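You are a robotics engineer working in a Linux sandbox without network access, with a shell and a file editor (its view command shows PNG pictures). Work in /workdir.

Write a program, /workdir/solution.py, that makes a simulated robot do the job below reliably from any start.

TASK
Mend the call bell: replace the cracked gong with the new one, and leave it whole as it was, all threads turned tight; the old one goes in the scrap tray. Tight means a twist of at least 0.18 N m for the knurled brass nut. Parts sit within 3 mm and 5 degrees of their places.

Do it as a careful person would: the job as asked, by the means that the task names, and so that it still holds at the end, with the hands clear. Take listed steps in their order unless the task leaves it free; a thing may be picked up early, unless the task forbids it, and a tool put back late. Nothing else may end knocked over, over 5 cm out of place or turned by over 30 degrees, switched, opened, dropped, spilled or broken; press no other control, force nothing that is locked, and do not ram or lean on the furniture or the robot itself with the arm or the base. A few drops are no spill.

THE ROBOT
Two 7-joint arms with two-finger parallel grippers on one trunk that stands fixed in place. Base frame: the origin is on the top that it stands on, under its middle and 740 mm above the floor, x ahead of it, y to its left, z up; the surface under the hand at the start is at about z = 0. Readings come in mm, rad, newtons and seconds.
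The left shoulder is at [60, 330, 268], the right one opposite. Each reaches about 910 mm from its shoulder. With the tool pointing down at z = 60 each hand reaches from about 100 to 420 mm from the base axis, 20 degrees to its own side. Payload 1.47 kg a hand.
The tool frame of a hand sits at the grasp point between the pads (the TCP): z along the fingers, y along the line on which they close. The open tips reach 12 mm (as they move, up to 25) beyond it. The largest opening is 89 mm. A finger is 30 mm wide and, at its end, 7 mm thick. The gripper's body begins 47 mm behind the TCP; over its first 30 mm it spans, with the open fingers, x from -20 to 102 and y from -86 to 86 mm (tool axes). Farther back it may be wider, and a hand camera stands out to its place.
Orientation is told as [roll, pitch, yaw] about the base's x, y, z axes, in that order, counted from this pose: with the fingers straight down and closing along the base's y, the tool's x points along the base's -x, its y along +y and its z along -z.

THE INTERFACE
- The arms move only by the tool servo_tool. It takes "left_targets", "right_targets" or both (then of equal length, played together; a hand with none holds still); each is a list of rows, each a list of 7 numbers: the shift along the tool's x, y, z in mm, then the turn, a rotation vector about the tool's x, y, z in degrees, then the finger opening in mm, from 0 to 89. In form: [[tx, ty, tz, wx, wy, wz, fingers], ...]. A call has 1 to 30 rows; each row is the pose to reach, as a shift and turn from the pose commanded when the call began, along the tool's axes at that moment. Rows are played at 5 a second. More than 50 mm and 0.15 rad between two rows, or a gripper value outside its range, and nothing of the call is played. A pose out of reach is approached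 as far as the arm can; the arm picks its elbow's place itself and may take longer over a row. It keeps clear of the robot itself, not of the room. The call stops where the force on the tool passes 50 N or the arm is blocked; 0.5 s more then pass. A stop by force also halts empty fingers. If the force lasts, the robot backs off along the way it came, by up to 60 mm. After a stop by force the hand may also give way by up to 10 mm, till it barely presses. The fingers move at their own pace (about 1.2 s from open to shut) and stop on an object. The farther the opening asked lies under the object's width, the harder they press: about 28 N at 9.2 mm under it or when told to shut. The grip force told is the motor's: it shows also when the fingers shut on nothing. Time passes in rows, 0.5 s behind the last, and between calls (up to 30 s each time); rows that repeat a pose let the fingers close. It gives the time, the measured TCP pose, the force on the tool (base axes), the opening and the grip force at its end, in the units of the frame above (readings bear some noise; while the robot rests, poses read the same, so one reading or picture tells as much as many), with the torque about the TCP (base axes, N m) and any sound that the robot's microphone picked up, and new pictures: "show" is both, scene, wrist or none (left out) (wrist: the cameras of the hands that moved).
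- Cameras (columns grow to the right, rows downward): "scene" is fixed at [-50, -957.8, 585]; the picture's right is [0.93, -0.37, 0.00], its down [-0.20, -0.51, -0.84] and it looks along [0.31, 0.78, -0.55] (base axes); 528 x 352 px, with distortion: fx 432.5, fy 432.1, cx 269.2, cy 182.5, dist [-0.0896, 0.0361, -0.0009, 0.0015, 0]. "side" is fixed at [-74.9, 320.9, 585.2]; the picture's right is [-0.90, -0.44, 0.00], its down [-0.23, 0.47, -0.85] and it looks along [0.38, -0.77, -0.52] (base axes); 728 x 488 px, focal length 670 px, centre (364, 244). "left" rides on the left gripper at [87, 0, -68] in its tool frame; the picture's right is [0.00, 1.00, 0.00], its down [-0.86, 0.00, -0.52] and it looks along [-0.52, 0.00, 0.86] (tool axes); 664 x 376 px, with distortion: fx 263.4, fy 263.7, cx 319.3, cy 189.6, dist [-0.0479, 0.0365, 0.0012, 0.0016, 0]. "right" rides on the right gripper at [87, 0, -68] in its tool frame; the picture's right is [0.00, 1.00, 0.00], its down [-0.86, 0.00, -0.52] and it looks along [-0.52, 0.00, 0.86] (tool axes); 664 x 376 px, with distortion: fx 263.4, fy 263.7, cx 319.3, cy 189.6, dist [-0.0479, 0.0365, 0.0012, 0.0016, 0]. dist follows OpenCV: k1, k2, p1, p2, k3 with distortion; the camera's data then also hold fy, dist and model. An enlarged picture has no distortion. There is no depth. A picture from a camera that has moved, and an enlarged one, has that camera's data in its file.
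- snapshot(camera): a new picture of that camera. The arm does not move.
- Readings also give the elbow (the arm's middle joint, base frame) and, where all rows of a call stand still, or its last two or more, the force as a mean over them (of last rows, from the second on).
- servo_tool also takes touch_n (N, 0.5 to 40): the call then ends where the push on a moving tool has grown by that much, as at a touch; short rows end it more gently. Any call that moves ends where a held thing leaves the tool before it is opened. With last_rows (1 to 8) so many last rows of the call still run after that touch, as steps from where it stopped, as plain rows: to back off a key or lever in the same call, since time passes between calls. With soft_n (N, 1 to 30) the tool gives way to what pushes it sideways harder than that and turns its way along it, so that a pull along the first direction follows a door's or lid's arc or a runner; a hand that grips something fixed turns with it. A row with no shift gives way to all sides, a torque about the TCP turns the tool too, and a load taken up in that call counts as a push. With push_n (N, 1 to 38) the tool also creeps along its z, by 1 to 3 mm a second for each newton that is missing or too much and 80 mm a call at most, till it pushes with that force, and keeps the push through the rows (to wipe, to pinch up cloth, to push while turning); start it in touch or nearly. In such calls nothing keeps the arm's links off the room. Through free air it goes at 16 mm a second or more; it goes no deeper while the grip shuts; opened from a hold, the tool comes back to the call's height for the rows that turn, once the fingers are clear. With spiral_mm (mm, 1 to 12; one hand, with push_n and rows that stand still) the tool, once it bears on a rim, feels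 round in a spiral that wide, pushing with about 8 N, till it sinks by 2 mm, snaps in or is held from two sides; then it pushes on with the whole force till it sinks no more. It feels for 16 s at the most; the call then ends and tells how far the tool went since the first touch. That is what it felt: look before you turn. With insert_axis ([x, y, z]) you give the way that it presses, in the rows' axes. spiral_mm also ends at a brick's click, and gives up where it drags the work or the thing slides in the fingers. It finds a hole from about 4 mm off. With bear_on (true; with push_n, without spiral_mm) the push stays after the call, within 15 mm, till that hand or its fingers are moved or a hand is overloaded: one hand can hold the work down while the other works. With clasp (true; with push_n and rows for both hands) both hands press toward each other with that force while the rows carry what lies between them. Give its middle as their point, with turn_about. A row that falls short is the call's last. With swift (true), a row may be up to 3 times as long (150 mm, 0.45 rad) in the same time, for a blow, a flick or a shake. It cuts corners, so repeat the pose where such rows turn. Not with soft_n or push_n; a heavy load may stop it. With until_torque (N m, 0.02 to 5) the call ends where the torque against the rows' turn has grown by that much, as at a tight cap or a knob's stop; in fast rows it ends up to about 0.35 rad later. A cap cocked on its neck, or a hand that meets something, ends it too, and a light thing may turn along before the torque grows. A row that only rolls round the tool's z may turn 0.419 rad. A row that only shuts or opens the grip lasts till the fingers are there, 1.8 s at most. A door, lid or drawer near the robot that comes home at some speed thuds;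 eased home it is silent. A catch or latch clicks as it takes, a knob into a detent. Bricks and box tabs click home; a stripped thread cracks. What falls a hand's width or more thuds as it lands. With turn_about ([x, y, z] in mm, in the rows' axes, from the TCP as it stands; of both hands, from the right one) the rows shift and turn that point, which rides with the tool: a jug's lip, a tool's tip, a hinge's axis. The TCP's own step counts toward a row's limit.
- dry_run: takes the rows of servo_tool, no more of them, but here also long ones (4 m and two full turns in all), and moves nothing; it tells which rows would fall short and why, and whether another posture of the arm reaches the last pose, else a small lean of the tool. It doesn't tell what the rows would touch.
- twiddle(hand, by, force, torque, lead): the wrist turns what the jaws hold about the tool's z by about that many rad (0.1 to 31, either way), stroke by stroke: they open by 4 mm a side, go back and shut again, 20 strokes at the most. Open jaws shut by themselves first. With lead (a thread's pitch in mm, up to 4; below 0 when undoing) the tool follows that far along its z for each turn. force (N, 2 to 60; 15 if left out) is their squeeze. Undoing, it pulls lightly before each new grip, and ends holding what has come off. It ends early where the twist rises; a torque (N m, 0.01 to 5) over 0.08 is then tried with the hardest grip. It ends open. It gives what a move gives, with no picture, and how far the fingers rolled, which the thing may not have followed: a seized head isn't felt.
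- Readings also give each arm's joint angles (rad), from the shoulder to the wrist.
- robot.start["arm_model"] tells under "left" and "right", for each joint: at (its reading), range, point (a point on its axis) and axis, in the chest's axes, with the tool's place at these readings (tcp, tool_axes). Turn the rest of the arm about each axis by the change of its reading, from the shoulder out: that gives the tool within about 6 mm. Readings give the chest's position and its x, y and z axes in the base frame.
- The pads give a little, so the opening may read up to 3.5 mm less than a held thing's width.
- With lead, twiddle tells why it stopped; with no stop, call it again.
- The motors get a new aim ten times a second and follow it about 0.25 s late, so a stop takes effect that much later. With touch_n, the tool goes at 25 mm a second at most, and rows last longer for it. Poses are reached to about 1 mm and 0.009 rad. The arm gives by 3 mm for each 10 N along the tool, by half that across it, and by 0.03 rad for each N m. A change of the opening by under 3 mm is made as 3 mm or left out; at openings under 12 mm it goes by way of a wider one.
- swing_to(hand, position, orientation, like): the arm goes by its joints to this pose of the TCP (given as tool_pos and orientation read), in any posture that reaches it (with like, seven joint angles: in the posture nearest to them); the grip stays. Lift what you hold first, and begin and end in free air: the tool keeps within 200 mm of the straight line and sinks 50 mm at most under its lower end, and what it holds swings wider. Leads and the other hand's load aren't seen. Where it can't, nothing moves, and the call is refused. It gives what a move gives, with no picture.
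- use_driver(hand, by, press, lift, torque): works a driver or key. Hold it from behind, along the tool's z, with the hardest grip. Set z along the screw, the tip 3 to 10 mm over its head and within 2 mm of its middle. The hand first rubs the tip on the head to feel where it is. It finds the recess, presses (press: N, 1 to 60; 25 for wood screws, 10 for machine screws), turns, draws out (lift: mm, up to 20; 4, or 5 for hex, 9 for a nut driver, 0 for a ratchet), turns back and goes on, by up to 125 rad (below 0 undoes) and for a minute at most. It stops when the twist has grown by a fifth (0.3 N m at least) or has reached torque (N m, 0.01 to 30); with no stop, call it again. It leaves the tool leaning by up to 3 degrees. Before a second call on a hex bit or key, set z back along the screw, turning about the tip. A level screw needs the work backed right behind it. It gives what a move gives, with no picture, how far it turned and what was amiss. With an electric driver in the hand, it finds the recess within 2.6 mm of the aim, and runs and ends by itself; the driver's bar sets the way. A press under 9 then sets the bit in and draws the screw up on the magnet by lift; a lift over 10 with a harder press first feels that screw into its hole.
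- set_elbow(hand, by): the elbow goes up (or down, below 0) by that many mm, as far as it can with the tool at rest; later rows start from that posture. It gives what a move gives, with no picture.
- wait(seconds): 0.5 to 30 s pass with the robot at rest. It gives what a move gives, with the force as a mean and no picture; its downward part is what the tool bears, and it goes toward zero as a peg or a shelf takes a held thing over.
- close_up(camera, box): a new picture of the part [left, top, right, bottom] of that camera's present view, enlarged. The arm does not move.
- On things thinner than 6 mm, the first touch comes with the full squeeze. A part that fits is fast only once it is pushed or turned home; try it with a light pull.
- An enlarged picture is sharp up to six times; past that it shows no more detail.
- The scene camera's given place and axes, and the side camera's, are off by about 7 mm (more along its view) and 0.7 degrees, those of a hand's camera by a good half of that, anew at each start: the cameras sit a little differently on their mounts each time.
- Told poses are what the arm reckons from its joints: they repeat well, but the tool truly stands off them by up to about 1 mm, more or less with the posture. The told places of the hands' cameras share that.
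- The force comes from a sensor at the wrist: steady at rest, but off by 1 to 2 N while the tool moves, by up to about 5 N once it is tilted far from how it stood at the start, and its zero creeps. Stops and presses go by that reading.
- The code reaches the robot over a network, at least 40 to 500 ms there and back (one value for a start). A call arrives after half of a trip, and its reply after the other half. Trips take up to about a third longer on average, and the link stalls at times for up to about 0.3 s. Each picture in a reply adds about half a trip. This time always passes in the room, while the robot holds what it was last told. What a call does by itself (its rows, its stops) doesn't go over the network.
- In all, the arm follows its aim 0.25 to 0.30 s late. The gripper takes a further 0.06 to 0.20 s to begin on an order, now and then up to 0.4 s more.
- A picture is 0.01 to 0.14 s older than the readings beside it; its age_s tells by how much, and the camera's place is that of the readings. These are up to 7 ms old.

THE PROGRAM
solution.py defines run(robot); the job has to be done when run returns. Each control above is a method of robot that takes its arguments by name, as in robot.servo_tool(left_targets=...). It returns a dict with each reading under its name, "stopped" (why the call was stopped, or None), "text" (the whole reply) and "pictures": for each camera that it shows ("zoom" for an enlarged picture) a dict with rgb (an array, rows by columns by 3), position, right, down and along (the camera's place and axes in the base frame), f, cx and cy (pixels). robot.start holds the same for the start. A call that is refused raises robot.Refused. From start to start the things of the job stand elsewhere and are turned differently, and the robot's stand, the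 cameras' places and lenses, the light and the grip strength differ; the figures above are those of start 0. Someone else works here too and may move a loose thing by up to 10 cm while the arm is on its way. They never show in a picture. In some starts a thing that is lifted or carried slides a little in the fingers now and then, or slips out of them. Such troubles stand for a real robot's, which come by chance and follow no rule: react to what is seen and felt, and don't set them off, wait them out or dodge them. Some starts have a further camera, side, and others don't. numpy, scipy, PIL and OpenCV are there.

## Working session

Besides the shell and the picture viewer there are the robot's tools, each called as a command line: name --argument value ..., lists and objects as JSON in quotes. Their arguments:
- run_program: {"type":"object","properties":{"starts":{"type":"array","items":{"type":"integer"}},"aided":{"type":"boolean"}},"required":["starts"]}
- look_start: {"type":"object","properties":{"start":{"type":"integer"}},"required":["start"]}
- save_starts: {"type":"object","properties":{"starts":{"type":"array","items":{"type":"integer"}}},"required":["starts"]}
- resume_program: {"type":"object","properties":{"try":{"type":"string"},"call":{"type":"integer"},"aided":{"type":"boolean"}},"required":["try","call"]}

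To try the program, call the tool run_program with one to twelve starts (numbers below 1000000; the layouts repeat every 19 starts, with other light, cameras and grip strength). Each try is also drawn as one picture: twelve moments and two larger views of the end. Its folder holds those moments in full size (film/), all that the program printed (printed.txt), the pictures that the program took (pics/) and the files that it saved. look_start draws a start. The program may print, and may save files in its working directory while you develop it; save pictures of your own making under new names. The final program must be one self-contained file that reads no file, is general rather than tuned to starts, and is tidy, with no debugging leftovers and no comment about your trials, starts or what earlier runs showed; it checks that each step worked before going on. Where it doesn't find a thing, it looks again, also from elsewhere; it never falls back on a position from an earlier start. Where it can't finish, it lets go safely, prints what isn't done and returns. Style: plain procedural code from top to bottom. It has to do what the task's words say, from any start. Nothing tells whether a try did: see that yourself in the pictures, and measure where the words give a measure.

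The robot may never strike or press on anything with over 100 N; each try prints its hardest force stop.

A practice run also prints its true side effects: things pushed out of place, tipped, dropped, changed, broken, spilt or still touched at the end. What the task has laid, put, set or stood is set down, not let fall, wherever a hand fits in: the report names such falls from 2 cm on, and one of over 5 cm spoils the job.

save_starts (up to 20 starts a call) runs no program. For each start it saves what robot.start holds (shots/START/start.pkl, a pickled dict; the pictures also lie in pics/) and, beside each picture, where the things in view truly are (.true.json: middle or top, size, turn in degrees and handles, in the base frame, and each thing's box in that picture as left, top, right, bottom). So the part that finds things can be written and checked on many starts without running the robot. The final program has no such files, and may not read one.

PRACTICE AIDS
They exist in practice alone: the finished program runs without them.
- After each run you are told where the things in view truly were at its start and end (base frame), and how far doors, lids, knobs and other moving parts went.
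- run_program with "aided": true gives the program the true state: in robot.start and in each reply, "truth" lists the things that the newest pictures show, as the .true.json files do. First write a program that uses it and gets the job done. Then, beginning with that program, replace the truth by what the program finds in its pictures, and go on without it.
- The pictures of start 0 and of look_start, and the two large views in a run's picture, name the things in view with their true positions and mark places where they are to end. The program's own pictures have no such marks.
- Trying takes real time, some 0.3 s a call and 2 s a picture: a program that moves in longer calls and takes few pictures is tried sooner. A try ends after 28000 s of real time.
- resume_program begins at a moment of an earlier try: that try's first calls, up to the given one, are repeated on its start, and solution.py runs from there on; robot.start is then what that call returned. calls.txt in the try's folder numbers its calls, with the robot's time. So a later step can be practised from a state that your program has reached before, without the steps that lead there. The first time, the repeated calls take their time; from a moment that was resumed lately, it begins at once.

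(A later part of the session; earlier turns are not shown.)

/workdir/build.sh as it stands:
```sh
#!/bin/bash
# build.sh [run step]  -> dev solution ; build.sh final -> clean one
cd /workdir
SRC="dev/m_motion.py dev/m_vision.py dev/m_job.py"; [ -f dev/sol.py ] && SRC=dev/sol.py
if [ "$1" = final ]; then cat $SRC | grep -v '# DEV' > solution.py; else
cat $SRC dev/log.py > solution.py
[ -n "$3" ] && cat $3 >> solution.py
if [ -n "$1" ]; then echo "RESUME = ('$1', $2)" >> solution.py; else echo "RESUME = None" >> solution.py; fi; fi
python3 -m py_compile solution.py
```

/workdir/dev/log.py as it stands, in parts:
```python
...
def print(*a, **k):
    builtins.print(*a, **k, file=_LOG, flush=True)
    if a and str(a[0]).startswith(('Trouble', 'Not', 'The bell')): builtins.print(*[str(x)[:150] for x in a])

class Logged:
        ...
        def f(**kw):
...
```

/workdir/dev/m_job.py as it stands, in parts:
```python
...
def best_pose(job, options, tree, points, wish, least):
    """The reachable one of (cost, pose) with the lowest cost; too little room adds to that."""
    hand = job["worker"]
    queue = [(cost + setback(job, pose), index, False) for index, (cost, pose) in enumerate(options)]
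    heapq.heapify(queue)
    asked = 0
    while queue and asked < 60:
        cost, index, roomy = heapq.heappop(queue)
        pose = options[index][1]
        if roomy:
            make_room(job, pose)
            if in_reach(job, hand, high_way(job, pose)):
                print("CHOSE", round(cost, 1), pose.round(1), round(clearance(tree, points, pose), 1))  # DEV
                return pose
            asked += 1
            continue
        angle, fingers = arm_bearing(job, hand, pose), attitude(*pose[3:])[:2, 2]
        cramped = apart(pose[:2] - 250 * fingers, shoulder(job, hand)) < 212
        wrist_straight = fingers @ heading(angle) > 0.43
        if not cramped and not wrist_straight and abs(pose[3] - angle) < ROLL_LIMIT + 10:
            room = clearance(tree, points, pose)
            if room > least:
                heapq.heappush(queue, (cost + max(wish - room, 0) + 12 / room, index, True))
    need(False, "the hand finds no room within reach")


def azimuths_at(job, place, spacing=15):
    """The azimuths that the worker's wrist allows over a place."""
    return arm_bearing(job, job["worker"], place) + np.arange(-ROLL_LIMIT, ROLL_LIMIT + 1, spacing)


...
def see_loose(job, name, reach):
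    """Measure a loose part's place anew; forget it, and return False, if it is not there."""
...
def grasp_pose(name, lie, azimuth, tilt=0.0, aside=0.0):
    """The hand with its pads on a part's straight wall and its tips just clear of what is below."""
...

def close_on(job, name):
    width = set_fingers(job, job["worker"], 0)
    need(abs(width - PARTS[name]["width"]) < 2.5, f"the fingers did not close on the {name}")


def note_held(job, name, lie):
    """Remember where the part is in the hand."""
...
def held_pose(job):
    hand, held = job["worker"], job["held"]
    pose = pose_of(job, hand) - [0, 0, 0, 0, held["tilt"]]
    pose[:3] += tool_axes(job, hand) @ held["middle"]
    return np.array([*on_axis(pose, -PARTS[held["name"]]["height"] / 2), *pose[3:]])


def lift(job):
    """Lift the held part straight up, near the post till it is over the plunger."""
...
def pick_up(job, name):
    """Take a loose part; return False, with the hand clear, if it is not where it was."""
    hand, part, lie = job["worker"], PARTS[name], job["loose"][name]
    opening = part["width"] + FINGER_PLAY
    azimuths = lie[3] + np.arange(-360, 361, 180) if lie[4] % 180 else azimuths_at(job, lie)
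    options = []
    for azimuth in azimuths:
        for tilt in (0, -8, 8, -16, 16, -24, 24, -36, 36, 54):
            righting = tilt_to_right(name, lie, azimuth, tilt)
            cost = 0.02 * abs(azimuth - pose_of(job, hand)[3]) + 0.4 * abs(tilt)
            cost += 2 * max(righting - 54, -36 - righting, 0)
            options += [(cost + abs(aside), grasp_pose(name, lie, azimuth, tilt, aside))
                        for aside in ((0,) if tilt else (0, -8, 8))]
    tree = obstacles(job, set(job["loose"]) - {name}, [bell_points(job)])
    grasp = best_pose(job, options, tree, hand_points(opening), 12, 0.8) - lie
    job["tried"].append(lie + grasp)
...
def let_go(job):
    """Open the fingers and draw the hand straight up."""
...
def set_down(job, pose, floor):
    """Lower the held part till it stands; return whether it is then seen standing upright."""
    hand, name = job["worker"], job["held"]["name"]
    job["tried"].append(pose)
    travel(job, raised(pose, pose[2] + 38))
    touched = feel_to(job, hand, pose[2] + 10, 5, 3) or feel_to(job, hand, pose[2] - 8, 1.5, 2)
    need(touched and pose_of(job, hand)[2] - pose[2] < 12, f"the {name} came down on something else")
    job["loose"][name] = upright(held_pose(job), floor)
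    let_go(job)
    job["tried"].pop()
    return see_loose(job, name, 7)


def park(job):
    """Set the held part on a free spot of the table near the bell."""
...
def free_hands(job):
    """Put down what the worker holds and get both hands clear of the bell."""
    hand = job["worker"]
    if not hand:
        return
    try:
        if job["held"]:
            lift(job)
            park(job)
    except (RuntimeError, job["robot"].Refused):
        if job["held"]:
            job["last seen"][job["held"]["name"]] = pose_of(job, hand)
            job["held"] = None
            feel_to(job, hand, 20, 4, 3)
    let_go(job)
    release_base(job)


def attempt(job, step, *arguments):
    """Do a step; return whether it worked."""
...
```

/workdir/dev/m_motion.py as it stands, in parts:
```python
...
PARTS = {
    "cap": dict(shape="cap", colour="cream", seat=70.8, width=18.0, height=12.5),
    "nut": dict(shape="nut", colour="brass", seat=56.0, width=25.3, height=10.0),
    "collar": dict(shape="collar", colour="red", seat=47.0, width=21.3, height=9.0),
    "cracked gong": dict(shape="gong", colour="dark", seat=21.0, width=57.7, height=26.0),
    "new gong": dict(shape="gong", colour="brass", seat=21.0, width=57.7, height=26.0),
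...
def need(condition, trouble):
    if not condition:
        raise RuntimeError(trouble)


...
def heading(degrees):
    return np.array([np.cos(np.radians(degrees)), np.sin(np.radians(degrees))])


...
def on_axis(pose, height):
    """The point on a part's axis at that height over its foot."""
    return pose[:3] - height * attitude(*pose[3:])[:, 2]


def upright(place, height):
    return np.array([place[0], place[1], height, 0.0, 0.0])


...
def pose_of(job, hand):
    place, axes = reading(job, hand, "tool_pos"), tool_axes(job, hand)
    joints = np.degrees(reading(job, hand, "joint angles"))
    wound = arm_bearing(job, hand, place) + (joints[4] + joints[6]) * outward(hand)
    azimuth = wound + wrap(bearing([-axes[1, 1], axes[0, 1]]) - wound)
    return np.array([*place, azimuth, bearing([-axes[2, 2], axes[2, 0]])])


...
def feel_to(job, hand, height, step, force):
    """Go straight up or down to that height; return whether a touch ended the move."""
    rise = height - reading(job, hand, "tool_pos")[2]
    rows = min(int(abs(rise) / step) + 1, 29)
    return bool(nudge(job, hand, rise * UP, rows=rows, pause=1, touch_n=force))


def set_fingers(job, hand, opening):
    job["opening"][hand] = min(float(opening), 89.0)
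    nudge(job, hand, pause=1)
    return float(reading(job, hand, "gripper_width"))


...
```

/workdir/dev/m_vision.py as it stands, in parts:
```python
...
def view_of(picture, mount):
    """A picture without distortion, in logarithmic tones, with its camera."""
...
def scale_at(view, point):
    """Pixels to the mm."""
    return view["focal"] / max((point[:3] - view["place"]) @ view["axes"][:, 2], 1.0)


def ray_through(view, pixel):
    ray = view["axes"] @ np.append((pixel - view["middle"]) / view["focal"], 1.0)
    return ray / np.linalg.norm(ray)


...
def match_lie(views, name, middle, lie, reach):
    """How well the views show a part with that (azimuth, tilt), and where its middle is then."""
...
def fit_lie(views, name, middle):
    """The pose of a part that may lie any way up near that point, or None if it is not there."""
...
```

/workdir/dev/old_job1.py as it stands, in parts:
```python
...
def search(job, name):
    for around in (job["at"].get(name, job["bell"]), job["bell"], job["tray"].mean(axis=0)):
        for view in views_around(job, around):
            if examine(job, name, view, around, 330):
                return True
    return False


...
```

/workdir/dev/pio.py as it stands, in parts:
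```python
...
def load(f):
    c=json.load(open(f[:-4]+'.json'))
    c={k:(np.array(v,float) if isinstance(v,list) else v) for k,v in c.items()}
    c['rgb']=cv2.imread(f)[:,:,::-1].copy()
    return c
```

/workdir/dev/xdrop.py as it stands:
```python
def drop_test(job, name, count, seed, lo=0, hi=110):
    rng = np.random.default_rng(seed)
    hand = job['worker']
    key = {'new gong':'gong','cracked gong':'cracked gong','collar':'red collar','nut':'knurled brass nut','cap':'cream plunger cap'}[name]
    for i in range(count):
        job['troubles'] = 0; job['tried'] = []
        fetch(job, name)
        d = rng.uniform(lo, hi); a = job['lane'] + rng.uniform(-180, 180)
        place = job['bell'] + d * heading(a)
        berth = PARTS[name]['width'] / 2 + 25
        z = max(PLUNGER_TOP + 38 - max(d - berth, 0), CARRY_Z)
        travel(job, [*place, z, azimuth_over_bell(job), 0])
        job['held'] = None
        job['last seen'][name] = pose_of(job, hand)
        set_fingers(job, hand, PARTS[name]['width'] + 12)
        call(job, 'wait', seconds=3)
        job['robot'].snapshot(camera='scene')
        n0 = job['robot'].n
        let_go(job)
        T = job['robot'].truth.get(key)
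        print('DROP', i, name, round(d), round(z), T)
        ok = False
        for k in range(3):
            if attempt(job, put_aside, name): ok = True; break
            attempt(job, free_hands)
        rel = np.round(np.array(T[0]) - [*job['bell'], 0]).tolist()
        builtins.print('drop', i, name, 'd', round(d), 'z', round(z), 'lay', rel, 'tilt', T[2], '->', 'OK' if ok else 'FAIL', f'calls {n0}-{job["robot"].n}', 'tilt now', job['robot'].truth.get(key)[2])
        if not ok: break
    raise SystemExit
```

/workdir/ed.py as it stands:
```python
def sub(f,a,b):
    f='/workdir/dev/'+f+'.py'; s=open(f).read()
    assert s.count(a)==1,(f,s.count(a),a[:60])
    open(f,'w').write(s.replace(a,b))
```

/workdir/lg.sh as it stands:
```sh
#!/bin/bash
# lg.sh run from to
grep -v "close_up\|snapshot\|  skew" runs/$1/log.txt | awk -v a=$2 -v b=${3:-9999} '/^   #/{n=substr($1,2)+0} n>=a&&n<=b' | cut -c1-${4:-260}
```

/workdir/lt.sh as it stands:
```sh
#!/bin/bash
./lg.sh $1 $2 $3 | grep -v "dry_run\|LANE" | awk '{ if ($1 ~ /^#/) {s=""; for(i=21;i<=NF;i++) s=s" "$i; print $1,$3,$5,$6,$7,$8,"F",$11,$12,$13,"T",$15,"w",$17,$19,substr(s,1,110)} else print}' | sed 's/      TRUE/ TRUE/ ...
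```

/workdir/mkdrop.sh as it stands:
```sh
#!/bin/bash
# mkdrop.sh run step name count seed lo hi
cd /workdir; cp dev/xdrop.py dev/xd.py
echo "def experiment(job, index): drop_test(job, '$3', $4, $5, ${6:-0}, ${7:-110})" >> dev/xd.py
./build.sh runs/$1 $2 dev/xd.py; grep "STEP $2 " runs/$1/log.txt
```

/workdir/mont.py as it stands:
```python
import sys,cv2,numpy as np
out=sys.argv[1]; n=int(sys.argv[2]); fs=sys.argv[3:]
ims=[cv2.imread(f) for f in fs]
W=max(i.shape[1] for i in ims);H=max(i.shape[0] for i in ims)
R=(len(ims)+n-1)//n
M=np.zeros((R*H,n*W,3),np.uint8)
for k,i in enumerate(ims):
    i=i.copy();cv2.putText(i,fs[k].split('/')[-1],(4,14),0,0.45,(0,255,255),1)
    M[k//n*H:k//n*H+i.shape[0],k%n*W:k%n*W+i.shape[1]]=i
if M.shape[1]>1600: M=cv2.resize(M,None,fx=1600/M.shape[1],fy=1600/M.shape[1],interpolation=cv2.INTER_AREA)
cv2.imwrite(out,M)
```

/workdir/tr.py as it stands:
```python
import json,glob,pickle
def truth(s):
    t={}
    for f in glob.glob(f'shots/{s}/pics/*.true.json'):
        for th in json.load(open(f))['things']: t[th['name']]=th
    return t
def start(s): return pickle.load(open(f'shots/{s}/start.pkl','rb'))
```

```bash
cd /workdir && ./lt.sh 039_start78 336 350 200; echo ...; ./lt.sh 039_start78 376 490 200
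```

```text
#336 l 215.9 154.2 340.2 -49.1 F 0.6 0.6 -0.1 T 0.01 w 72.0 0 
#336 r 356.4 -192.1 66.3 -93.7 F 0.2 0.0 0.1 T -0.02 w 29.6 0 
#338 r 357.1 -191.8 130.1 -93.8 F -0.3 0.1 0.4 T -0.01 w 29.6 0 
DROP 0 cap 96 66 ([356.0, -193.0, 7.0], -89.0, 0)
#339 r 356.9 -191.7 279.2 -84.9 F 0.0 0.2 0.6 T -0.01 w 88.8 0 
#341 r 356.6 -191.8 320.4 24.7 F -0.2 0.1 0.5 T -0.03 w 88.8 0 
#343 r 356.0 -191.9 280.0 135.0 F 0.0 0.3 0.4 T -0.02 w 88.8 0 
PATCHES [(np.float64(2.98), [358.0, -193.0, 7.0]), (np.float64(1.01), [469.0, -87.0, 7.0]), (np.float64(0.8), [464.0, -230.0, 7.0]), (np.float64(0.8), [461.0, -291.0, 7.0]), (np.float64(0.7), [461.0, 
#345 r 358.7 -193.7 189.6 134.9 F 0.0 0.1 0.3 T 0.0 w 88.8 0 
#347 r 358.4 -193.5 230.1 24.6 F -0.2 0.2 0.8 T -0.03 w 88.8 0 
#349 r 358.5 -193.9 190.2 -85.5 F -0.1 0.3 0.5 T -0.01 w 88.8 0 
LIE cap 0.84 [ 358.1 -193.2    0.6    0.     0. ] [[0.88, -0.07], [0.85, -0.05], [0.99, -0.08]]
...
#376 r 392.0 -328.5 28.0 -59.7 F -0.3 0.4 0.6 T -0.01 w 17.6 27 
HELD {'name': 'cap', 'middle': array([ 0.13886267, -0.        , 21.74957756]), 'square': np.True_, 'tilt': 0.0}
#377 r 392.1 -328.6 36.0 -59.7 F 0.0 0.2 0.5 T -0.01 w 17.6 29 
 TRUE cap [392, -329, 15] y-64 t0
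#378 r 347.3 -216.0 80.7 -59.8 F 0.4 -0.1 0.4 T -0.01 w 17.6 28 
 TRUE cap [347, -216, 59] y-64 t0
#379 r 347.4 -216.0 80.7 -59.8 F 0.2 0.0 0.4 T -0.01 w 29.6 0 
#380 l 215.9 154.2 340.2 -49.1 F 0.4 0.9 -0.1 T 0.01 w 72.0 0 
#380 r 347.4 -216.0 80.7 -59.8 F 0.1 0.2 0.3 T -0.01 w 29.6 0 
#382 r 347.8 -215.8 129.8 -59.9 F 0.3 0.1 0.5 T -0.01 w 29.6 0 
DROP 1 cap 70 81 ([347.0, -216.0, 59.0], -64.0, 0)
#383 r 347.8 -216.1 280.2 -88.5 F -0.2 0.0 0.5 T -0.01 w 88.4 0 
#385 r 347.3 -215.9 319.6 21.9 F -0.2 0.2 0.8 T -0.05 w 88.4 0 
#387 r 347.1 -215.8 280.6 131.6 F -0.2 0.2 0.7 T -0.01 w 88.4 0 
PATCHES [(np.float64(2.51), [333.0, -218.0, 17.0]), (np.float64(2.42), [333.0, -222.0, 7.0]), (np.float64(1.15), [304.0, 264.0, 7.0]), (np.float64(0.95), [469.0, -86.0, 7.0]), (np.float64(0.88), [462.
#389 r 333.1 -218.3 190.1 132.1 F 0.0 0.1 0.8 T -0.02 w 88.4 0 
#391 r 333.0 -219.1 229.4 22.2 F -0.6 0.2 0.7 T -0.04 w 88.4 0 
#393 r 333.4 -218.3 190.7 -87.6 F -0.1 0.1 0.4 T 0.0 w 88.4 0 
LIE cap 1.13 [ 332.1 -222.8   13.     0.   180. ] [[1.0, 0.03], [0.85, 0.02], [0.96, 0.03]]
CHOSE 204.7 [ 334.2 -208.6   28.8  -98.5   54. ] 10.3
#396 r 333.9 -208.5 129.8 -98.8 F -0.2 0.3 1.0 T -0.04 w 33.6 0 
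SEEN cap [ 332.54 -219.98   12.5     0.    180.  ] 1.0 0.02
#398 r 334.5 -206.2 129.7 -98.2 F -0.1 0.1 0.4 T -0.03 w 33.6 0 
#399 r 335.0 -205.8 63.5 -98.3 F -0.5 0.0 0.6 T 0.0 w 33.6 0 
SEEN cap [ 331.69 -220.09   12.5     0.    180.  ] 1.0 0.01
#401 r 333.7 -205.5 29.2 -98.7 F -0.2 0.2 0.4 T -0.03 w 33.6 0 
SEEN cap [ 331.45 -220.11   12.5     0.    180.  ] 1.0 0.02
#403 r 333.7 -205.5 29.2 -98.7 F -0.3 0.3 0.7 T -0.02 w 17.6 28 
 TRUE cap [331, -222, 7] y-70 t180
HELD {'name': 'cap', 'middle': array([-9.91626717,  0.        , 25.43451823]), 'square': np.False_, 'tilt': np.float64(-125.9126616554708)}
#404 r 333.3 -205.7 37.1 -98.7 F -0.5 -0.1 0.4 T -0.01 w 17.6 28 
 TRUE cap [330, -222, 14] y-70 t180
CHOSE 28.5 [ 210.1 -136.1   29.6  136.9  -35.9] 30.0
#406 r 245.1 -147.0 130.5 73.3 F -0.1 0.0 0.3 T -0.03 w 17.6 28 
 TRUE cap [240, -162, 107] y128 t114
#407 r 209.6 -136.4 67.5 136.6 F -0.2 0.3 1.0 T -0.08 w 17.6 28 
 TRUE cap [226, -154, 53] y-134 t90
#408 r 210.1 -136.2 39.7 136.7 F -0.3 0.0 1.1 T -0.05 w 17.6 28 
 TRUE cap [227, -153, 24] y-134 t90
#409 r 210.4 -135.6 29.2 136.7 F -0.3 0.5 1.0 T -0.09 w 17.6 28  stopped in row 9 (right hand): touch
 TRUE cap [227, -153, 14] y-134 t90
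#410 r 210.5 -135.7 29.2 136.7 F 0.0 0.4 1.1 T -0.1 w 30.4 0 
 TRUE cap [227, -149, 9] y-134 t87
#411 r 210.2 -136.6 130.0 136.6 F 0.0 0.3 0.5 T -0.1 w 30.4 0 
SEEN cap [ 229.77 -149.6     0.      0.      0.  ] 0.94 0.19
CHOSE 0.4 [ 229.8 -149.6   27.9  136.7    0. ] 30.0
#414 r 229.5 -148.8 130.4 136.9 F 0.2 0.3 0.8 T -0.01 w 33.6 0 
SEEN cap [ 228.37 -148.07    0.      0.      0.  ] 0.54 0.12
#416 r 229.7 -150.0 279.8 156.8 F -0.1 -0.3 0.1 T -0.02 w 88.8 0 
#418 r 229.8 -149.1 319.7 46.7 F -0.1 0.4 0.7 T -0.02 w 88.8 0 
#420 r 230.1 -149.7 280.0 -63.0 F -0.2 0.1 0.9 T -0.01 w 88.8 0 
PATCHES [(np.float64(2.97), [228.0, -150.0, 7.0]), (np.float64(1.01), [469.0, -85.0, 7.0]), (np.float64(0.67), [421.0, 33.0, 7.0]), (np.float64(0.64), [217.0, 34.0, 7.0]), (np.float64(0.56), [466.0, -
#422 r 228.5 -150.1 190.0 -63.4 F -0.2 -0.1 0.7 T 0.0 w 88.8 0 
#424 r 228.3 -150.3 230.2 47.0 F -0.1 0.3 1.1 T -0.01 w 88.8 0 
#426 r 228.2 -149.8 190.0 157.0 F -0.6 0.1 0.9 T 0.0 w 88.8 0 
LIE cap 0.87 [ 224.1 -144.7    8.5  133.1   86.5] [[0.92, -0.1], [0.99, -0.21], [1.0, -0.06]]
CHOSE 36.9 [ 231.8 -152.9   31.4  -46.9  -36. ] 1.5
#429 r 231.3 -152.4 131.6 -40.0 F 0.1 -0.2 0.2 T 0.08 w 34.0 0 
#430 r 232.0 -153.2 130.4 -46.8 F -0.1 0.0 0.4 T 0.09 w 34.0 0 
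SEEN cap [ 223.62 -145.39    9.03  133.07   90.  ] 0.97 -0.13
#432 r 231.3 -153.2 130.3 -47.3 F -0.1 0.1 0.3 T 0.1 w 34.0 0 
#433 r 231.4 -153.9 66.4 -46.7 F 0.0 0.3 0.4 T 0.11 w 34.0 0 
SEEN cap [ 223.02 -145.35    9.03  133.07   90.  ] 0.99 -0.22
#435 r 230.3 -153.4 37.9 -47.1 F -0.6 0.5 0.7 T 0.08 w 34.0 0  stopped in row 8 (right hand): touch
 TRUE gong [321, -281, 34] y-138 t0
#436 r 230.5 -153.9 73.6 -47.2 F -0.1 -0.2 -0.2 T 0.07 w 34.0 0 
CHOSE 34.2 [ 226.7 -149.3   31.5  -46.9  -24. ] 18.9
#438 r 227.6 -148.9 129.7 -47.0 F 0.0 0.2 0.6 T 0.07 w 34.0 0 
SEEN cap [ 223.58 -144.8     9.03  133.07   90.  ] 1.0 -0.05
#440 r 226.5 -148.6 129.8 -47.0 F -0.3 0.1 0.4 T 0.05 w 34.0 0 
#441 r 226.8 -149.2 66.6 -46.6 F 0.2 0.3 0.6 T 0.07 w 34.0 0 
SEEN cap [ 223.27 -144.74    9.03  133.07   90.  ] 0.96 -0.14
#443 r 226.9 -148.9 31.5 -46.6 F -0.2 0.1 0.2 T 0.06 w 34.0 0 
SEEN cap [ 222.62 -144.35    9.03  133.07   90.  ] 0.99 -0.24
#445 r 227.3 -148.1 31.5 -47.1 F -0.3 0.1 0.3 T 0.05 w 34.0 0 
#446 r 225.9 -148.4 31.5 -47.2 F 0.0 0.2 0.2 T 0.07 w 34.0 0 
#447 r 225.9 -148.4 31.5 -47.2 F -0.1 0.3 0.1 T 0.07 w 18.0 28 
 TRUE cap [226, -149, 9] y-135 t87
HELD {'name': 'cap', 'middle': array([10.30170143, -0.        , 20.00056847]), 'square': np.False_, 'tilt': np.float64(65.4199372026527)}
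#448 r 226.1 -148.4 39.2 -47.2 F 0.0 0.2 0.2 T 0.09 w 18.0 28 
 TRUE cap [226, -149, 17] y-135 t87
#449 r 278.1 -350.2 70.7 -47.1 F 0.0 0.4 0.6 T -0.01 w 18.0 28 
 TRUE cap [284, -357, 50] y-119 t63
#450 r 278.0 -350.2 70.7 -47.1 F 0.0 0.0 0.8 T 0.0 w 30.0 0 
 TRUE cap [298, -352, 9] y127 t87
#451 l 215.9 154.2 340.2 -49.1 F 0.4 1.1 -0.1 T 0.02 w 72.0 0 
#451 r 278.0 -350.2 70.6 -47.1 F -0.1 0.1 0.6 T 0.0 w 30.0 0 
#453 r 278.4 -350.5 129.7 -47.2 F 0.0 0.3 0.8 T -0.02 w 30.0 0 
DROP 2 cap 82 69 ([298.0, -352.0, 9.0], 127.0, 87)
#454 r 278.7 -349.6 280.1 -115.2 F 0.1 0.3 0.1 T -0.01 w 88.8 0 
#456 r 279.0 -350.0 319.5 -5.5 F -0.2 0.4 0.5 T -0.08 w 88.8 0 
#458 r 278.0 -350.1 280.1 104.8 F -0.3 0.1 0.8 T -0.01 w 88.8 0 
PATCHES [(np.float64(2.61), [300.0, -354.0, 7.0]), (np.float64(0.98), [293.0, -344.0, 57.0]), (np.float64(0.91), [456.0, -492.0, 7.0]), (np.float64(0.87), [456.0, -416.0, 7.0]), (np.float64(0.82), [45
#460 r 299.8 -354.0 189.9 104.4 F 0.2 0.1 0.7 T -0.01 w 88.8 0 
#462 r 300.5 -354.3 229.9 -5.4 F -0.2 0.7 0.6 T -0.09 w 88.8 0 
#464 r 300.6 -354.1 189.8 -115.7 F 0.0 0.6 0.6 T -0.02 w 88.8 0 
LIE cap 0.87 [ 294.7 -357.5    9.4 -144.    86.5] [[1.0, -0.1], [0.88, -0.1], [0.99, -0.12]]
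CHOSE 61.5 [ 299.1 -354.4   31.5   36.   -24. ] 0.9
#467 r 299.2 -354.2 130.5 35.7 F 0.4 0.1 0.2 T -0.01 w 34.4 0 
SEEN cap [ 294.36 -356.38    9.03 -144.     90.  ] 0.94 0.02
#469 r 298.3 -352.7 130.2 36.3 F 0.0 0.4 0.1 T 0.01 w 34.4 0 
#470 r 298.5 -353.2 67.3 35.8 F 0.3 0.4 0.4 T 0.01 w 34.4 0 
SEEN cap [ 293.61 -356.32    9.03 -144.     90.  ] 1.0 -0.04
#472 r 298.9 -352.7 55.1 35.8 F 0.2 0.3 0.5 T 0.0 w 34.4 0  stopped in row 5 (right hand): touch
 TRUE cracked gong [313, -445, 17] y-123 t0; scrap tray [314, -440, 15] y-91 t0
#473 r 298.4 -353.1 90.2 35.8 F 0.2 0.1 0.0 T 0.01 w 34.4 0 
CHOSE 83.5 [ 298.  -353.1   31.5   36.   -24. ] 0.9
#475 r 298.3 -353.1 130.1 35.8 F 0.0 0.3 0.4 T 0.02 w 34.4 0 
SEEN cap [ 294.39 -356.53    9.03 -144.     90.  ] 0.97 -0.0
#477 r 298.4 -353.1 130.1 36.3 F 0.1 0.5 0.5 T 0.01 w 34.4 0 
#478 r 298.1 -353.6 66.5 35.8 F 0.4 -0.1 0.4 T -0.01 w 34.4 0 
SEEN cap [ 293.99 -355.92    9.03 -144.     90.  ] 1.0 -0.05
#480 r 299.0 -353.2 54.7 35.9 F 0.4 0.4 0.1 T 0.0 w 34.4 0  stopped in row 5 (right hand): touch
#481 r 298.7 -353.3 89.4 35.9 F -0.1 0.3 0.2 T -0.01 w 34.4 0 
CHOSE 88.7 [ 298.  -353.    27.9   36.     0. ] 1.8
#483 r 298.9 -352.9 130.8 36.4 F -0.2 0.3 0.8 T -0.02 w 34.4 0 
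SEEN cap [ 293.92 -357.17    9.03 -144.     90.  ] 0.9 0.04
#485 r 297.1 -354.4 130.4 35.9 F -0.1 0.3 0.6 T -0.02 w 34.4 0 
#486 r 298.4 -354.2 63.0 36.0 F -0.1 0.4 0.6 T -0.01 w 34.4 0 
SEEN cap [ 293.53 -356.49    9.03 -144.     90.  ] 1.0 0.04
#488 r 298.6 -353.7 55.1 36.0 F -0.2 0.9 1.6 T -0.02 w 34.4 0  stopped in row 4 (right hand): touch
 TRUE cracked gong [314, -445, 17] y-123 t0
#489 r 298.3 -354.3 90.3 35.9 F -0.1 0.2 0.6 T -0.02 w 34.4 0 
CHOSE 114.4 [ 297.6 -353.6   27.9   36.     0. ] 1.7
```

```bash
cd /workdir && python3 - <<'E'
from ed import sub
sub('m_job','''max(wish - room, 0) + 12 / room, index''','''max(wish - room, 0) + (12 / room) ** 2, index''')
sub('m_job','''def close_on(job, name):
    width = set_fingers(job, job["worker"], 0)
    need(abs(width - PARTS[name]["width"]) < 2.5,''','''def close_on(job, name, tolerance=2.5):
    width = set_fingers(job, job["worker"], 0)
    need(abs(width - PARTS[name]["width"]) < tolerance,''')
sub('m_job','''    azimuths = lie[3] + np.arange(-360, 361, 180) if lie[4] % 180 else azimuths_at(job, lie)
    options = []
    for azimuth in azimuths:
''','''    toppled = lie[4] % 180 != 0
    # A toppled part is best taken in line with its axis, but any grip gets it out of a corner.
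    options = [(90, grasp_pose(name, lie, azimuth)) for azimuth in azimuths_at(job, lie) if toppled]
    for azimuth in lie[3] + np.arange(-360, 361, 180) if toppled else azimuths_at(job, lie):
''')
sub('m_job','''    close_on(job, name)
    note_held(job, name, job["loose"][name])''','''    close_on(job, name, 17 if toppled else 2.5)
    note_held(job, name, job["loose"][name])''')
sub('m_job','''    job["loose"][name] = upright(held_pose(job), floor)
    let_go(job)
    job["tried"].pop()
    return see_loose(job, name, 7)
''','''    lie = job["last seen"][name] = held_pose(job)
    let_go(job)
    job["tried"].pop()
    if abs(lie[4]) > 15:
        return False
    job["loose"][name] = upright(lie, floor)
    return see_loose(job, name, 7)
''')
sub('m_job','''    try:
        if job["held"]:
            lift(job)
            park(job)
    except (RuntimeError, job["robot"].Refused):
        if job["held"]:
            job["last seen"][job["held"]["name"]] = pose_of(job, hand)
            job["held"] = None
            feel_to(job, hand, 20, 4, 3)
    let_go(job)
''','''    if job["held"]:
        name = job["held"]["name"]
        if attempt(job, lift):
            attempt(job, park)
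        if job["held"]:
            feel_to(job, hand, 20, 4, 3)
        job["loose"].pop(name, None)
        job["last seen"][name] = pose_of(job, hand)
    let_go(job)
''')
s=open('dev/xdrop.py').read()
s=s.replace("""        job['robot'].snapshot(camera='scene')
        n0 = job['robot'].n
        let_go(job)
""","""        n0 = job['robot'].n
        let_go(job)
        job['robot'].snapshot(camera=hand)
""")
open('dev/xdrop.py','w').write(s)
E
./mkdrop.sh 035_start78 11 cap 8 2 0 110
```

```text
STEP 11 fit_cap after call 322
```

resume_program --try "035_start78" --call 322 --aided true

```text
start 78: the program ran to its end; ended at 1099 s after 159 calls; force stops 0; side effects: none; picture: runs/040_start78/film.png
truly, at the start (base frame, mm): gong middle [173.0, -156.0, 13.0], turned -145.0 degrees; red collar middle [320.0, -280.0, 51.0], turned -90.0 degrees; knurled brass nut middle [320.0, -280.0, 61.0], turned -90.0 degrees; cream plunger cap middle [320.0, -280.0, 77.0], turned -90.0 degrees; cracked gong middle [320.0, -280.0, 34.0], turned -90.0 degrees; scrap top [314.0, -439.0, 4.0], turned -91.0 degrees; brown cover frame middle [350.0, 95.0, 5.0], turned -3.0 degrees; scrap tray middle [314.0, -439.0, 15.0], turned -91.0 degrees; call bell leaflet middle [549.0, -290.0, 133.0], turned -92.0 degrees; black bell base middle [320.0, -280.0, 40.0], turned -90.0 degrees; red lens middle [360.0, 225.0, 6.0], turned -90.0 degrees; green fuse carrier middle [440.0, 250.0, 11.0], turned -91.0 degrees
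truly, at the end (base frame, mm): gong middle [321.0, -281.0, 34.0], turned -138.0 degrees; red collar middle [321.0, -281.0, 51.0], turned -97.0 degrees; knurled brass nut middle [320.0, -281.0, 61.0], turned -116.0 degrees; cream plunger cap middle [260.0, -279.0, 9.0], turned -102.0 degrees; cracked gong middle [314.0, -444.0, 17.0], turned -123.0 degrees; scrap top [314.0, -439.0, 4.0], turned -91.0 degrees; black bell base middle [320.0, -281.0, 40.0], turned -89.0 degrees; scrap tray middle [314.0, -439.0, 15.0], turned -91.0 degrees; call bell leaflet middle [549.0, -290.0, 133.0], turned -92.0 degrees; brown fan knob middle [245.0, 225.0, 7.0], turned -92.0 degrees; brown cover frame middle [350.0, 95.0, 5.0], turned -3.0 degrees; red lens middle [360.0, 225.0, 6.0], turned -90.0 degrees; green fuse carrier middle [440.0, 250.0, 11.0], turned -91.0 degrees
Trouble: the cap is not where it was seen.
Trouble: the cap is not where it was seen.
Trouble: the cap is not where it was seen.
drop 0 cap d 29 z 117 lay [-61.0, 2.0, 9.0] tilt 90 -> FAIL calls 339-481 tilt now 90
```

```bash
cd /workdir && ./lt.sh 040_start78 339 400 200 | head -80; grep CHOSE runs/040_start78/log.txt
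```

```text
#339 l 215.9 154.2 340.2 -49.1 F 0.5 0.7 0.3 T 0.01 w 72.0 0 
#339 r 292.6 -288.6 116.4 -93.7 F -0.1 -0.1 0.5 T -0.02 w 29.6 0 
 TRUE cap [260, -279, 9] y-102 t90
#340 r 292.9 -288.2 130.0 -93.7 F -0.1 0.2 0.4 T -0.02 w 29.6 0 
DROP 0 cap 29 117 ([260.0, -279.0, 9.0], -102.0, 90)
#342 r 292.2 -289.0 280.2 -99.8 F 0.0 0.6 0.3 T -0.02 w 88.8 0 
#344 r 293.1 -288.0 320.3 10.0 F -0.3 0.2 0.6 T -0.06 w 88.8 0 
#346 r 292.1 -288.4 279.6 120.3 F 0.5 0.1 0.3 T -0.01 w 88.8 0 
PATCHES [(np.float64(2.53), [258.0, -281.0, 17.0]), (np.float64(2.28), [262.0, -281.0, 7.0]), (np.float64(1.17), [319.0, -275.0, 37.0]), (np.float64(0.83), [470.0, -86.0, 7.0]), (np.float64(0.82), [45
#348 r 268.2 -278.2 190.1 123.8 F 0.3 0.1 0.9 T -0.01 w 88.8 0 
#350 r 269.1 -278.2 229.9 13.9 F 0.2 0.3 0.6 T -0.06 w 88.8 0 
#352 r 268.3 -278.3 189.8 -96.0 F 0.3 0.0 0.5 T 0.0 w 88.8 0 
LIE cap 0.77 [ 269.1 -278.8    8.4   37.8   86.5] [[0.74, -0.23], [0.78, 0.14], [0.54, -0.01]]
CHOSE 131.7 [ 271.5 -276.9   27.9 -142.2    0. ] 1.9
#355 r 271.6 -276.9 130.5 -142.1 F 0.0 0.0 0.5 T -0.01 w 34.0 0 
SEEN cap [ 267.94 -279.32    9.03   37.77   90.  ] 0.64 0.28
#357 r 270.0 -277.8 130.5 -142.1 F 0.4 0.4 0.7 T -0.01 w 34.0 0 
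#358 r 270.4 -278.3 62.6 -142.5 F -0.4 -0.1 0.8 T -0.02 w 34.0 0 
 TRUE gong [321, -281, 34] y-138 t0
SEEN cap [ 267.14 -277.81    9.03   37.77   90.  ] 0.71 -0.07
#360 r 270.6 -278.1 62.6 -142.5 F -0.5 -0.3 1.4 T -0.02 w 34.0 0  stopped in row 2 (right hand): touch
#361 r 270.8 -278.0 97.4 -142.5 F 0.1 0.2 0.2 T -0.01 w 34.0 0 
CHOSE 131.3 [ 260.4 -283.    30.8 -142.2   16. ] 3.4
#363 r 260.3 -282.8 129.7 -142.3 F -0.2 0.1 0.3 T 0.0 w 34.0 0 
SEEN cap [ 268.06 -278.01    9.03   37.77   90.  ] 0.65 -0.43
#365 r 261.3 -283.0 129.6 -142.3 F 0.2 0.0 0.5 T -0.01 w 34.0 0 
#366 r 261.8 -283.2 66.0 -142.2 F 0.2 -0.1 0.4 T -0.02 w 34.0 0 
SEEN cap [ 268.31 -275.86    9.03   37.77   90.  ] 0.56 0.04
#368 r 261.9 -281.9 40.1 -142.2 F 0.5 -0.2 1.5 T 0.0 w 34.0 0  stopped in row 8 (right hand): touch
 TRUE base [320, -281, 39] y-89 t0
#369 r 261.8 -281.4 75.5 -142.2 F 0.0 0.0 0.4 T -0.02 w 34.0 0 
 TRUE base [320, -281, 40] y-89 t0
CHOSE 129.5 [ 262.5 -280.4   29.5 -142.2    8. ] 2.2
#371 r 262.5 -280.7 129.9 -142.1 F 0.2 0.3 0.5 T -0.01 w 34.0 0 
SEEN cap [ 268.25 -278.47    9.03   37.77   90.  ] 0.64 0.12
#373 r 262.8 -283.4 129.7 -142.6 F -0.1 0.0 0.4 T -0.01 w 34.0 0 
#374 r 262.0 -282.9 63.9 -142.0 F -0.4 0.0 0.6 T -0.01 w 34.0 0 
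SEEN cap [ 267.58 -277.48    9.03   37.77   90.  ] 0.61 -0.04
#376 r 261.5 -282.4 40.2 -142.0 F 0.1 -0.1 1.7 T -0.02 w 34.0 0  stopped in row 7 (right hand): touch
 TRUE base [320, -281, 39] y-89 t0
#377 r 262.2 -281.9 74.7 -142.0 F 0.0 0.1 0.4 T -0.02 w 34.0 0 
 TRUE base [320, -281, 40] y-89 t0
CHOSE 161.8 [ 260.9 -282.7   30.8 -142.2   16. ] 2.9
#379 r 260.7 -282.9 130.4 -142.4 F -0.1 0.1 0.5 T 0.0 w 34.0 0 
SEEN cap [ 268.27 -278.33    9.03   37.77   90.  ] 0.61 -0.03
#381 r 261.4 -284.1 130.4 -142.4 F 0.2 -0.1 0.1 T -0.02 w 34.0 0 
#382 r 261.6 -283.0 66.0 -142.3 F -0.2 0.0 0.8 T -0.01 w 34.0 0 
SEEN cap [ 267.71 -277.43    9.03   37.77   90.  ] 0.65 -0.04
#384 r 261.7 -283.8 39.7 -142.3 F -0.7 -0.2 1.9 T -0.02 w 34.0 0  stopped in row 8 (right hand): touch
 TRUE base [320, -281, 39] y-89 t0
#385 r 261.8 -283.6 74.7 -141.9 F 0.2 0.3 0.2 T 0.0 w 34.0 0 
 TRUE base [320, -281, 40] y-89 t0
Trouble: the cap is not where it was seen.
#388 r 261.1 -283.3 130.4 -142.0 F -0.1 0.0 0.1 T -0.01 w 34.0 0 
CHOSE 178.2 [ 261.  -282.6   30.8   37.8  -16. ] 2.8
#390 r 261.5 -282.6 129.4 37.8 F 0.2 0.2 0.3 T -0.01 w 34.0 0 
#391 r 261.6 -282.7 130.5 37.6 F -0.1 -0.1 0.4 T -0.01 w 34.0 0 
SEEN cap [ 267.63 -277.41    9.03   37.77   90.  ] 0.54 0.07
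#393 r 268.1 -276.4 279.9 124.4 F 0.2 0.2 0.1 T -0.02 w 88.8 0 
#395 r 268.4 -277.2 319.5 14.3 F 0.2 0.3 0.8 T -0.05 w 88.8 0 
#397 r 268.2 -277.4 280.2 -96.0 F 0.0 0.2 0.8 T -0.01 w 88.8 0 
PATCHES [(np.float64(2.61), [258.0, -281.0, 17.0]), (np.float64(2.36), [262.0, -282.0, 7.0]), (np.float64(0.88), [469.0, -87.0, 7.0]), (np.float64(0.77), [457.0, -403.0, 7.0]), (np.float64(0.73), [464
#399 r 268.9 -278.3 190.3 -95.9 F 0.2 0.3 0.5 T -0.01 w 88.8 0 
CHOSE 1.4 [ 372.1 -349.7   27.9  -93.6    0. ] 11.7
CHOSE 131.7 [ 271.5 -276.9   27.9 -142.2    0. ] 1.9
CHOSE 131.3 [ 260.4 -283.    30.8 -142.2   16. ] 3.4
CHOSE 129.5 [ 262.5 -280.4   29.5 -142.2    8. ] 2.2
CHOSE 161.8 [ 260.9 -282.7   30.8 -142.2   16. ] 2.9
CHOSE 178.2 [ 261.  -282.6   30.8   37.8  -16. ] 2.8
CHOSE 184.5 [ 262.  -284.3   30.8 -142.7   16. ] 3.7
CHOSE 197.0 [ 263.6 -282.5   29.5 -138.7    8. ] 1.4
CHOSE 181.6 [ 261.5 -282.5   29.5   41.3   -8. ] 1.9
CHOSE 187.3 [ 260.5 -280.9   29.5 -138.7    8. ] 2.1
CHOSE 193.4 [ 261.9 -282.3   29.5   41.3   -8. ] 2.3
CHOSE 205.0 [ 260.  -281.9   30.8   41.3  -16. ] 2.4
CHOSE 217.6 [ 261.  -280.6   29.5 -138.7    8. ] 2.0
```

```bash
cd /workdir && ls runs/040_start78/pics/*.png | xargs -n1 basename | tr '\n' ' ' | cut -c1-700; cat dev/v.py dev/pio.py
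```

```text
370_zoom.png 373_zoom.png 375_zoom.png 385_right.png 387_right.png 389_right.png 391_right.png 393_zoom.png 396_zoom.png 398_zoom.png 401_zoom.png 404_zoom.png 409_zoom.png 412_zoom.png 417_zoom.png 420_zoom.png 426_zoom.png 429_zoom.png 432_scene.png 433_right.png 438_zoom.png 440_right.png 442_right.png 444_right.png 446_zoom.png 448_zoom.png 450_zoom.png 455_zoom.png 458_zoom.png 461_right.png 463_right.png 465_right.png 467_zoom.png 469_zoom.png 471_zoom.png 474_zoom.png 477_zoom.png 484_zoom.png 487_zoom.png 490_scene.png 491_right.png 495_zoom.png 498_zoom.png 504_zoom.png 507_zoom.png 512_zoom.png 515_zoom.png 521_zoom.png 525_zoom.png 528_scene.png 529_right.png 
import sys; sys.path.insert(0,'.')
from dev.pio import *
from tr import truth,start
exec(open('dev/m_motion.py').read()); exec(open('dev/m_vision.py').read())
np.set_printoptions(precision=2,suppress=True,linewidth=200)
def img(v,g=0.7): return np.ascontiguousarray((255*(np.clip(np.exp(v['tone'])-12,0,255)/255)**g).astype(np.uint8)[:,:,::-1])
def dots(im,U,col):
    for u in U: cv2.circle(im,(int(round(u[0])),int(round(u[1]))),1,col,-1)
def grid(ims,n,out='pics/m.png',W=1600):
    h=max(i.shape[0] for i in ims);w=max(i.shape[1] for i in ims);R=(len(ims)+n-1)//n
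    M=np.zeros((R*h,n*w,3),np.uint8)
    for k,i in enumerate(ims): M[k//n*h:k//n*h+i.shape[0],k%n*w:k%n*w+i.shape[1]]=i
    if M.shape[1]>W: M=cv2.resize(M,None,fx=W/M.shape[1],fy=W/M.shape[1],interpolation=cv2.INTER_AREA)
    cv2.imwrite(out,M)
def snum(d): return int(d.rstrip('/').split('start')[-1])
import json,glob,cv2,numpy as np
def load(f):
    c=json.load(open(f[:-4]+'.json'))
    c={k:(np.array(v,float) if isinstance(v,list) else v) for k,v in c.items()}
    c['rgb']=cv2.imread(f)[:,:,::-1].copy()
    return c
```

```bash
cd /workdir && P=runs/040_start78/pics; python3 mont.py pics/m.png 3 $P/393_zoom.png $P/396_zoom.png $P/398_zoom.png $P/404_zoom.png $P/412_zoom.png $P/387_right.png
```

```text
(no output)
```

View /workdir/pics/m.png

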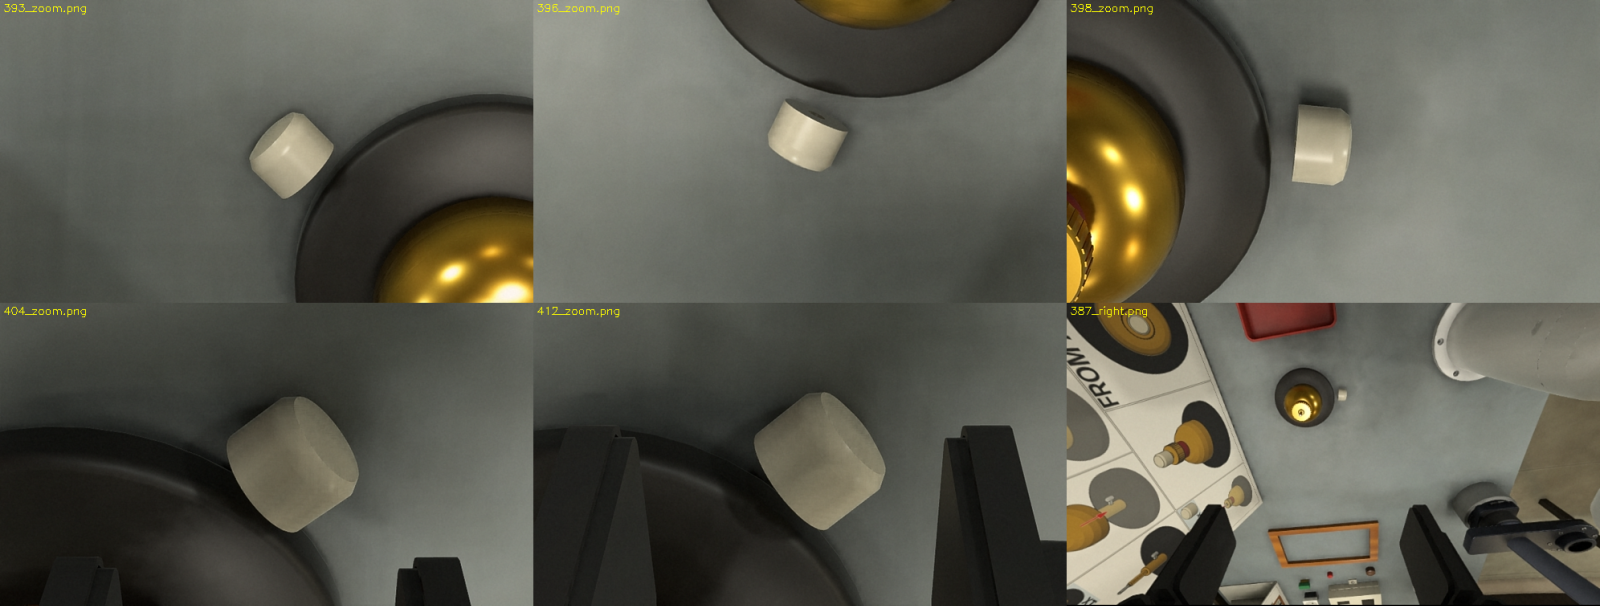

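```bash
cd /workdir && cat > dev/lies.py <<'E'
from dev.v import *
import pickle,re,time,glob
def cases(run):
    d='runs/'+run
    files=sorted([f for f in glob.glob(d+'/pics/*.png') if '/000_' not in f], key=lambda f:int(f.split('/')[-1].split('_')[0]))
    jobs=sorted(glob.glob(d+'/job*.pkl'),key=lambda f:int(re.search(r'job(\d+)',f)[1]))
    mount=pickle.load(open(jobs[-1],'rb'))['mount']
    k=0; out=[]; true={}
    for l in open(d+'/log.txt'):
        if re.match(r'   #\d+ (close_up|snapshot)',l): k+=1
        if 'TRUE' in l:
            for m in re.finditer(r'(?:TRUE|;) ([a-z ]+) \[(-?\d+), (-?\d+), (-?\d+)\] y(-?\d+) t(\d+)',l): true[m[1]]=list(map(int,m.groups()[1:]))
        if l.startswith('LIE'):
            name=re.match(r'LIE ([a-z ]+) \d',l)[1]
            out.append((name,files[k-3:k],true.get({'collar':'red collar','new gong':'gong'}.get(name,name)),mount,l.strip()))
    return out
def views_of(c): return [view_of(load(f),c[3]) for f in c[1]]
def aim(views):
    A=[];b=[]
    for v in views:
        r=ray_through(v,np.array(v['tone'].shape[1::-1])/2); P=np.eye(3)-np.outer(r,r); A.append(P); b.append(P@v['place'])
    return np.linalg.lstsq(np.vstack(A),np.concatenate(b),rcond=None)[0]
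if __name__=='__main__':
    ims=[]
    for run in sys.argv[1:]:
        for c in cases(run):
            V=views_of(c); p=aim(V); print(run,c[0],'aim',p.round(),'TRUE',c[2]); t=time.time()
            pose=fit_lie(V,c[0],p); print('    ->',None if pose is None else (on_axis(pose,PARTS[c[0]]['height']/2).round(1),pose[3:].round()),round(time.time()-t,1),'s')
E
python3 -m dev.lies 039_start78 040_start78; cat > /tmp/a.py <<'E'
from dev.lies import *
c=cases('040_start78')[0]; V=views_of(c); p=aim(V)
lies=[(a,t) for t in range(0,181,15) for a in np.linspace(0,360,int(24*heading(t)[1])+1,endpoint=False)]
R=sorted((match_lie(V,'cap',p,l,8) for l in lies),key=lambda m:-m[0])
for r in R[:12]: print(round(r[0],3),r[1].round(1),np.round(r[2]))
for a in range(-30,10,4): r=match_lie(V,'cap',np.array([260,-279,9.]),(a,90),3); print(a,round(r[0],3),r[1].round(1))
print([scale_at(v,p) for v in V])
E
PYTHONPATH=. python3 /tmp/a.py
```

```text
039_start78 cap aim [ 359. -194.    3.] TRUE [356, -193, 7, -89, 0]
LIE cap 0.86 [ 358.  -193.2    0.4    0.     0. ] [[0.88, -0.06], [0.86, -0.04], [0.99, -0.07]]
    -> (array([ 358. , -193.2,    6.6]), array([0., 0.])) 10.0 s
039_start78 cap aim [ 333. -219.   14.] TRUE [347, -216, 59, -64, 0]
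LIE cap 1.13 [ 332.1 -222.8   13.6    0.   180. ] [[1.0, 0.0], [0.83, 0.0], [0.96, 0.0]]
    -> (array([ 332.1, -222.8,    7.4]), array([  0., 180.])) 8.3 s
039_start78 cap aim [ 229. -150.    4.] TRUE [227, -149, 9, -134, 87]
LIE cap 0.88 [ 224.1 -144.7    8.5  133.1   86.5] [[0.92, -0.1], [0.99, -0.21], [1.0, -0.06]]
    -> (array([ 228.4, -149.3,    8.9]), array([133.,  90.])) 7.6 s
039_start78 cap aim [ 301. -354.    3.] TRUE [298, -352, 9, 127, 87]
LIE cap 0.87 [ 294.7 -357.5    9.  -144.    86.5] [[1.0, -0.09], [0.88, -0.09], [0.99, -0.11]]
    -> (array([ 299.7, -353.9,    9.4]), array([-144.,   90.])) 7.2 s
040_start78 cap aim [ 258. -281.   14.] TRUE [260, -279, 9, -102, 90]
LIE cap 0.79 [ 268.9 -277.7    6.3   41.3   84.5] [[0.75, 0.19], [0.83, -0.04], [0.56, -0.33]]
    -> (array([ 264.3, -281.8,    6.9]), array([41., 90.])) 7.5 s
040_start78 cap aim [ 259. -281.   13.] TRUE [260, -279, 9, -102, 90]
LIE cap 0.8 [ 268.5 -278.1    6.1   41.7   83.1] [[0.6, -0.3], [0.93, -0.05], [0.92, 0.1]]
    -> (array([ 263.8, -282.3,    6.8]), array([42., 90.])) 8.2 s
040_start78 cap aim [ 258. -281.   15.] TRUE [260, -279, 9, -102, 90]
LIE cap 0.8 [ 269.  -277.6    6.5   41.3   84.5] [[0.65, 0.05], [0.85, -0.08], [0.5, -0.09]]
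    -> (array([ 264.3, -281.7,    7.1]), array([41., 90.])) 7.7 sTraceback (most recent call last):
  File "/tmp/a.py", line 1, in <module>
    from dev.lies import *
  File "/workdir/dev/lies.py", line 1, in <module>
    from dev.v import *
  File "/workdir/dev/v.py", line 2, in <module>
    from dev.pio import *
  File "/workdir/dev/pio.py", line 1, in <module>
    import json,glob,cv2,numpy as np
ModuleNotFoundError: No module named 'cv2'
```

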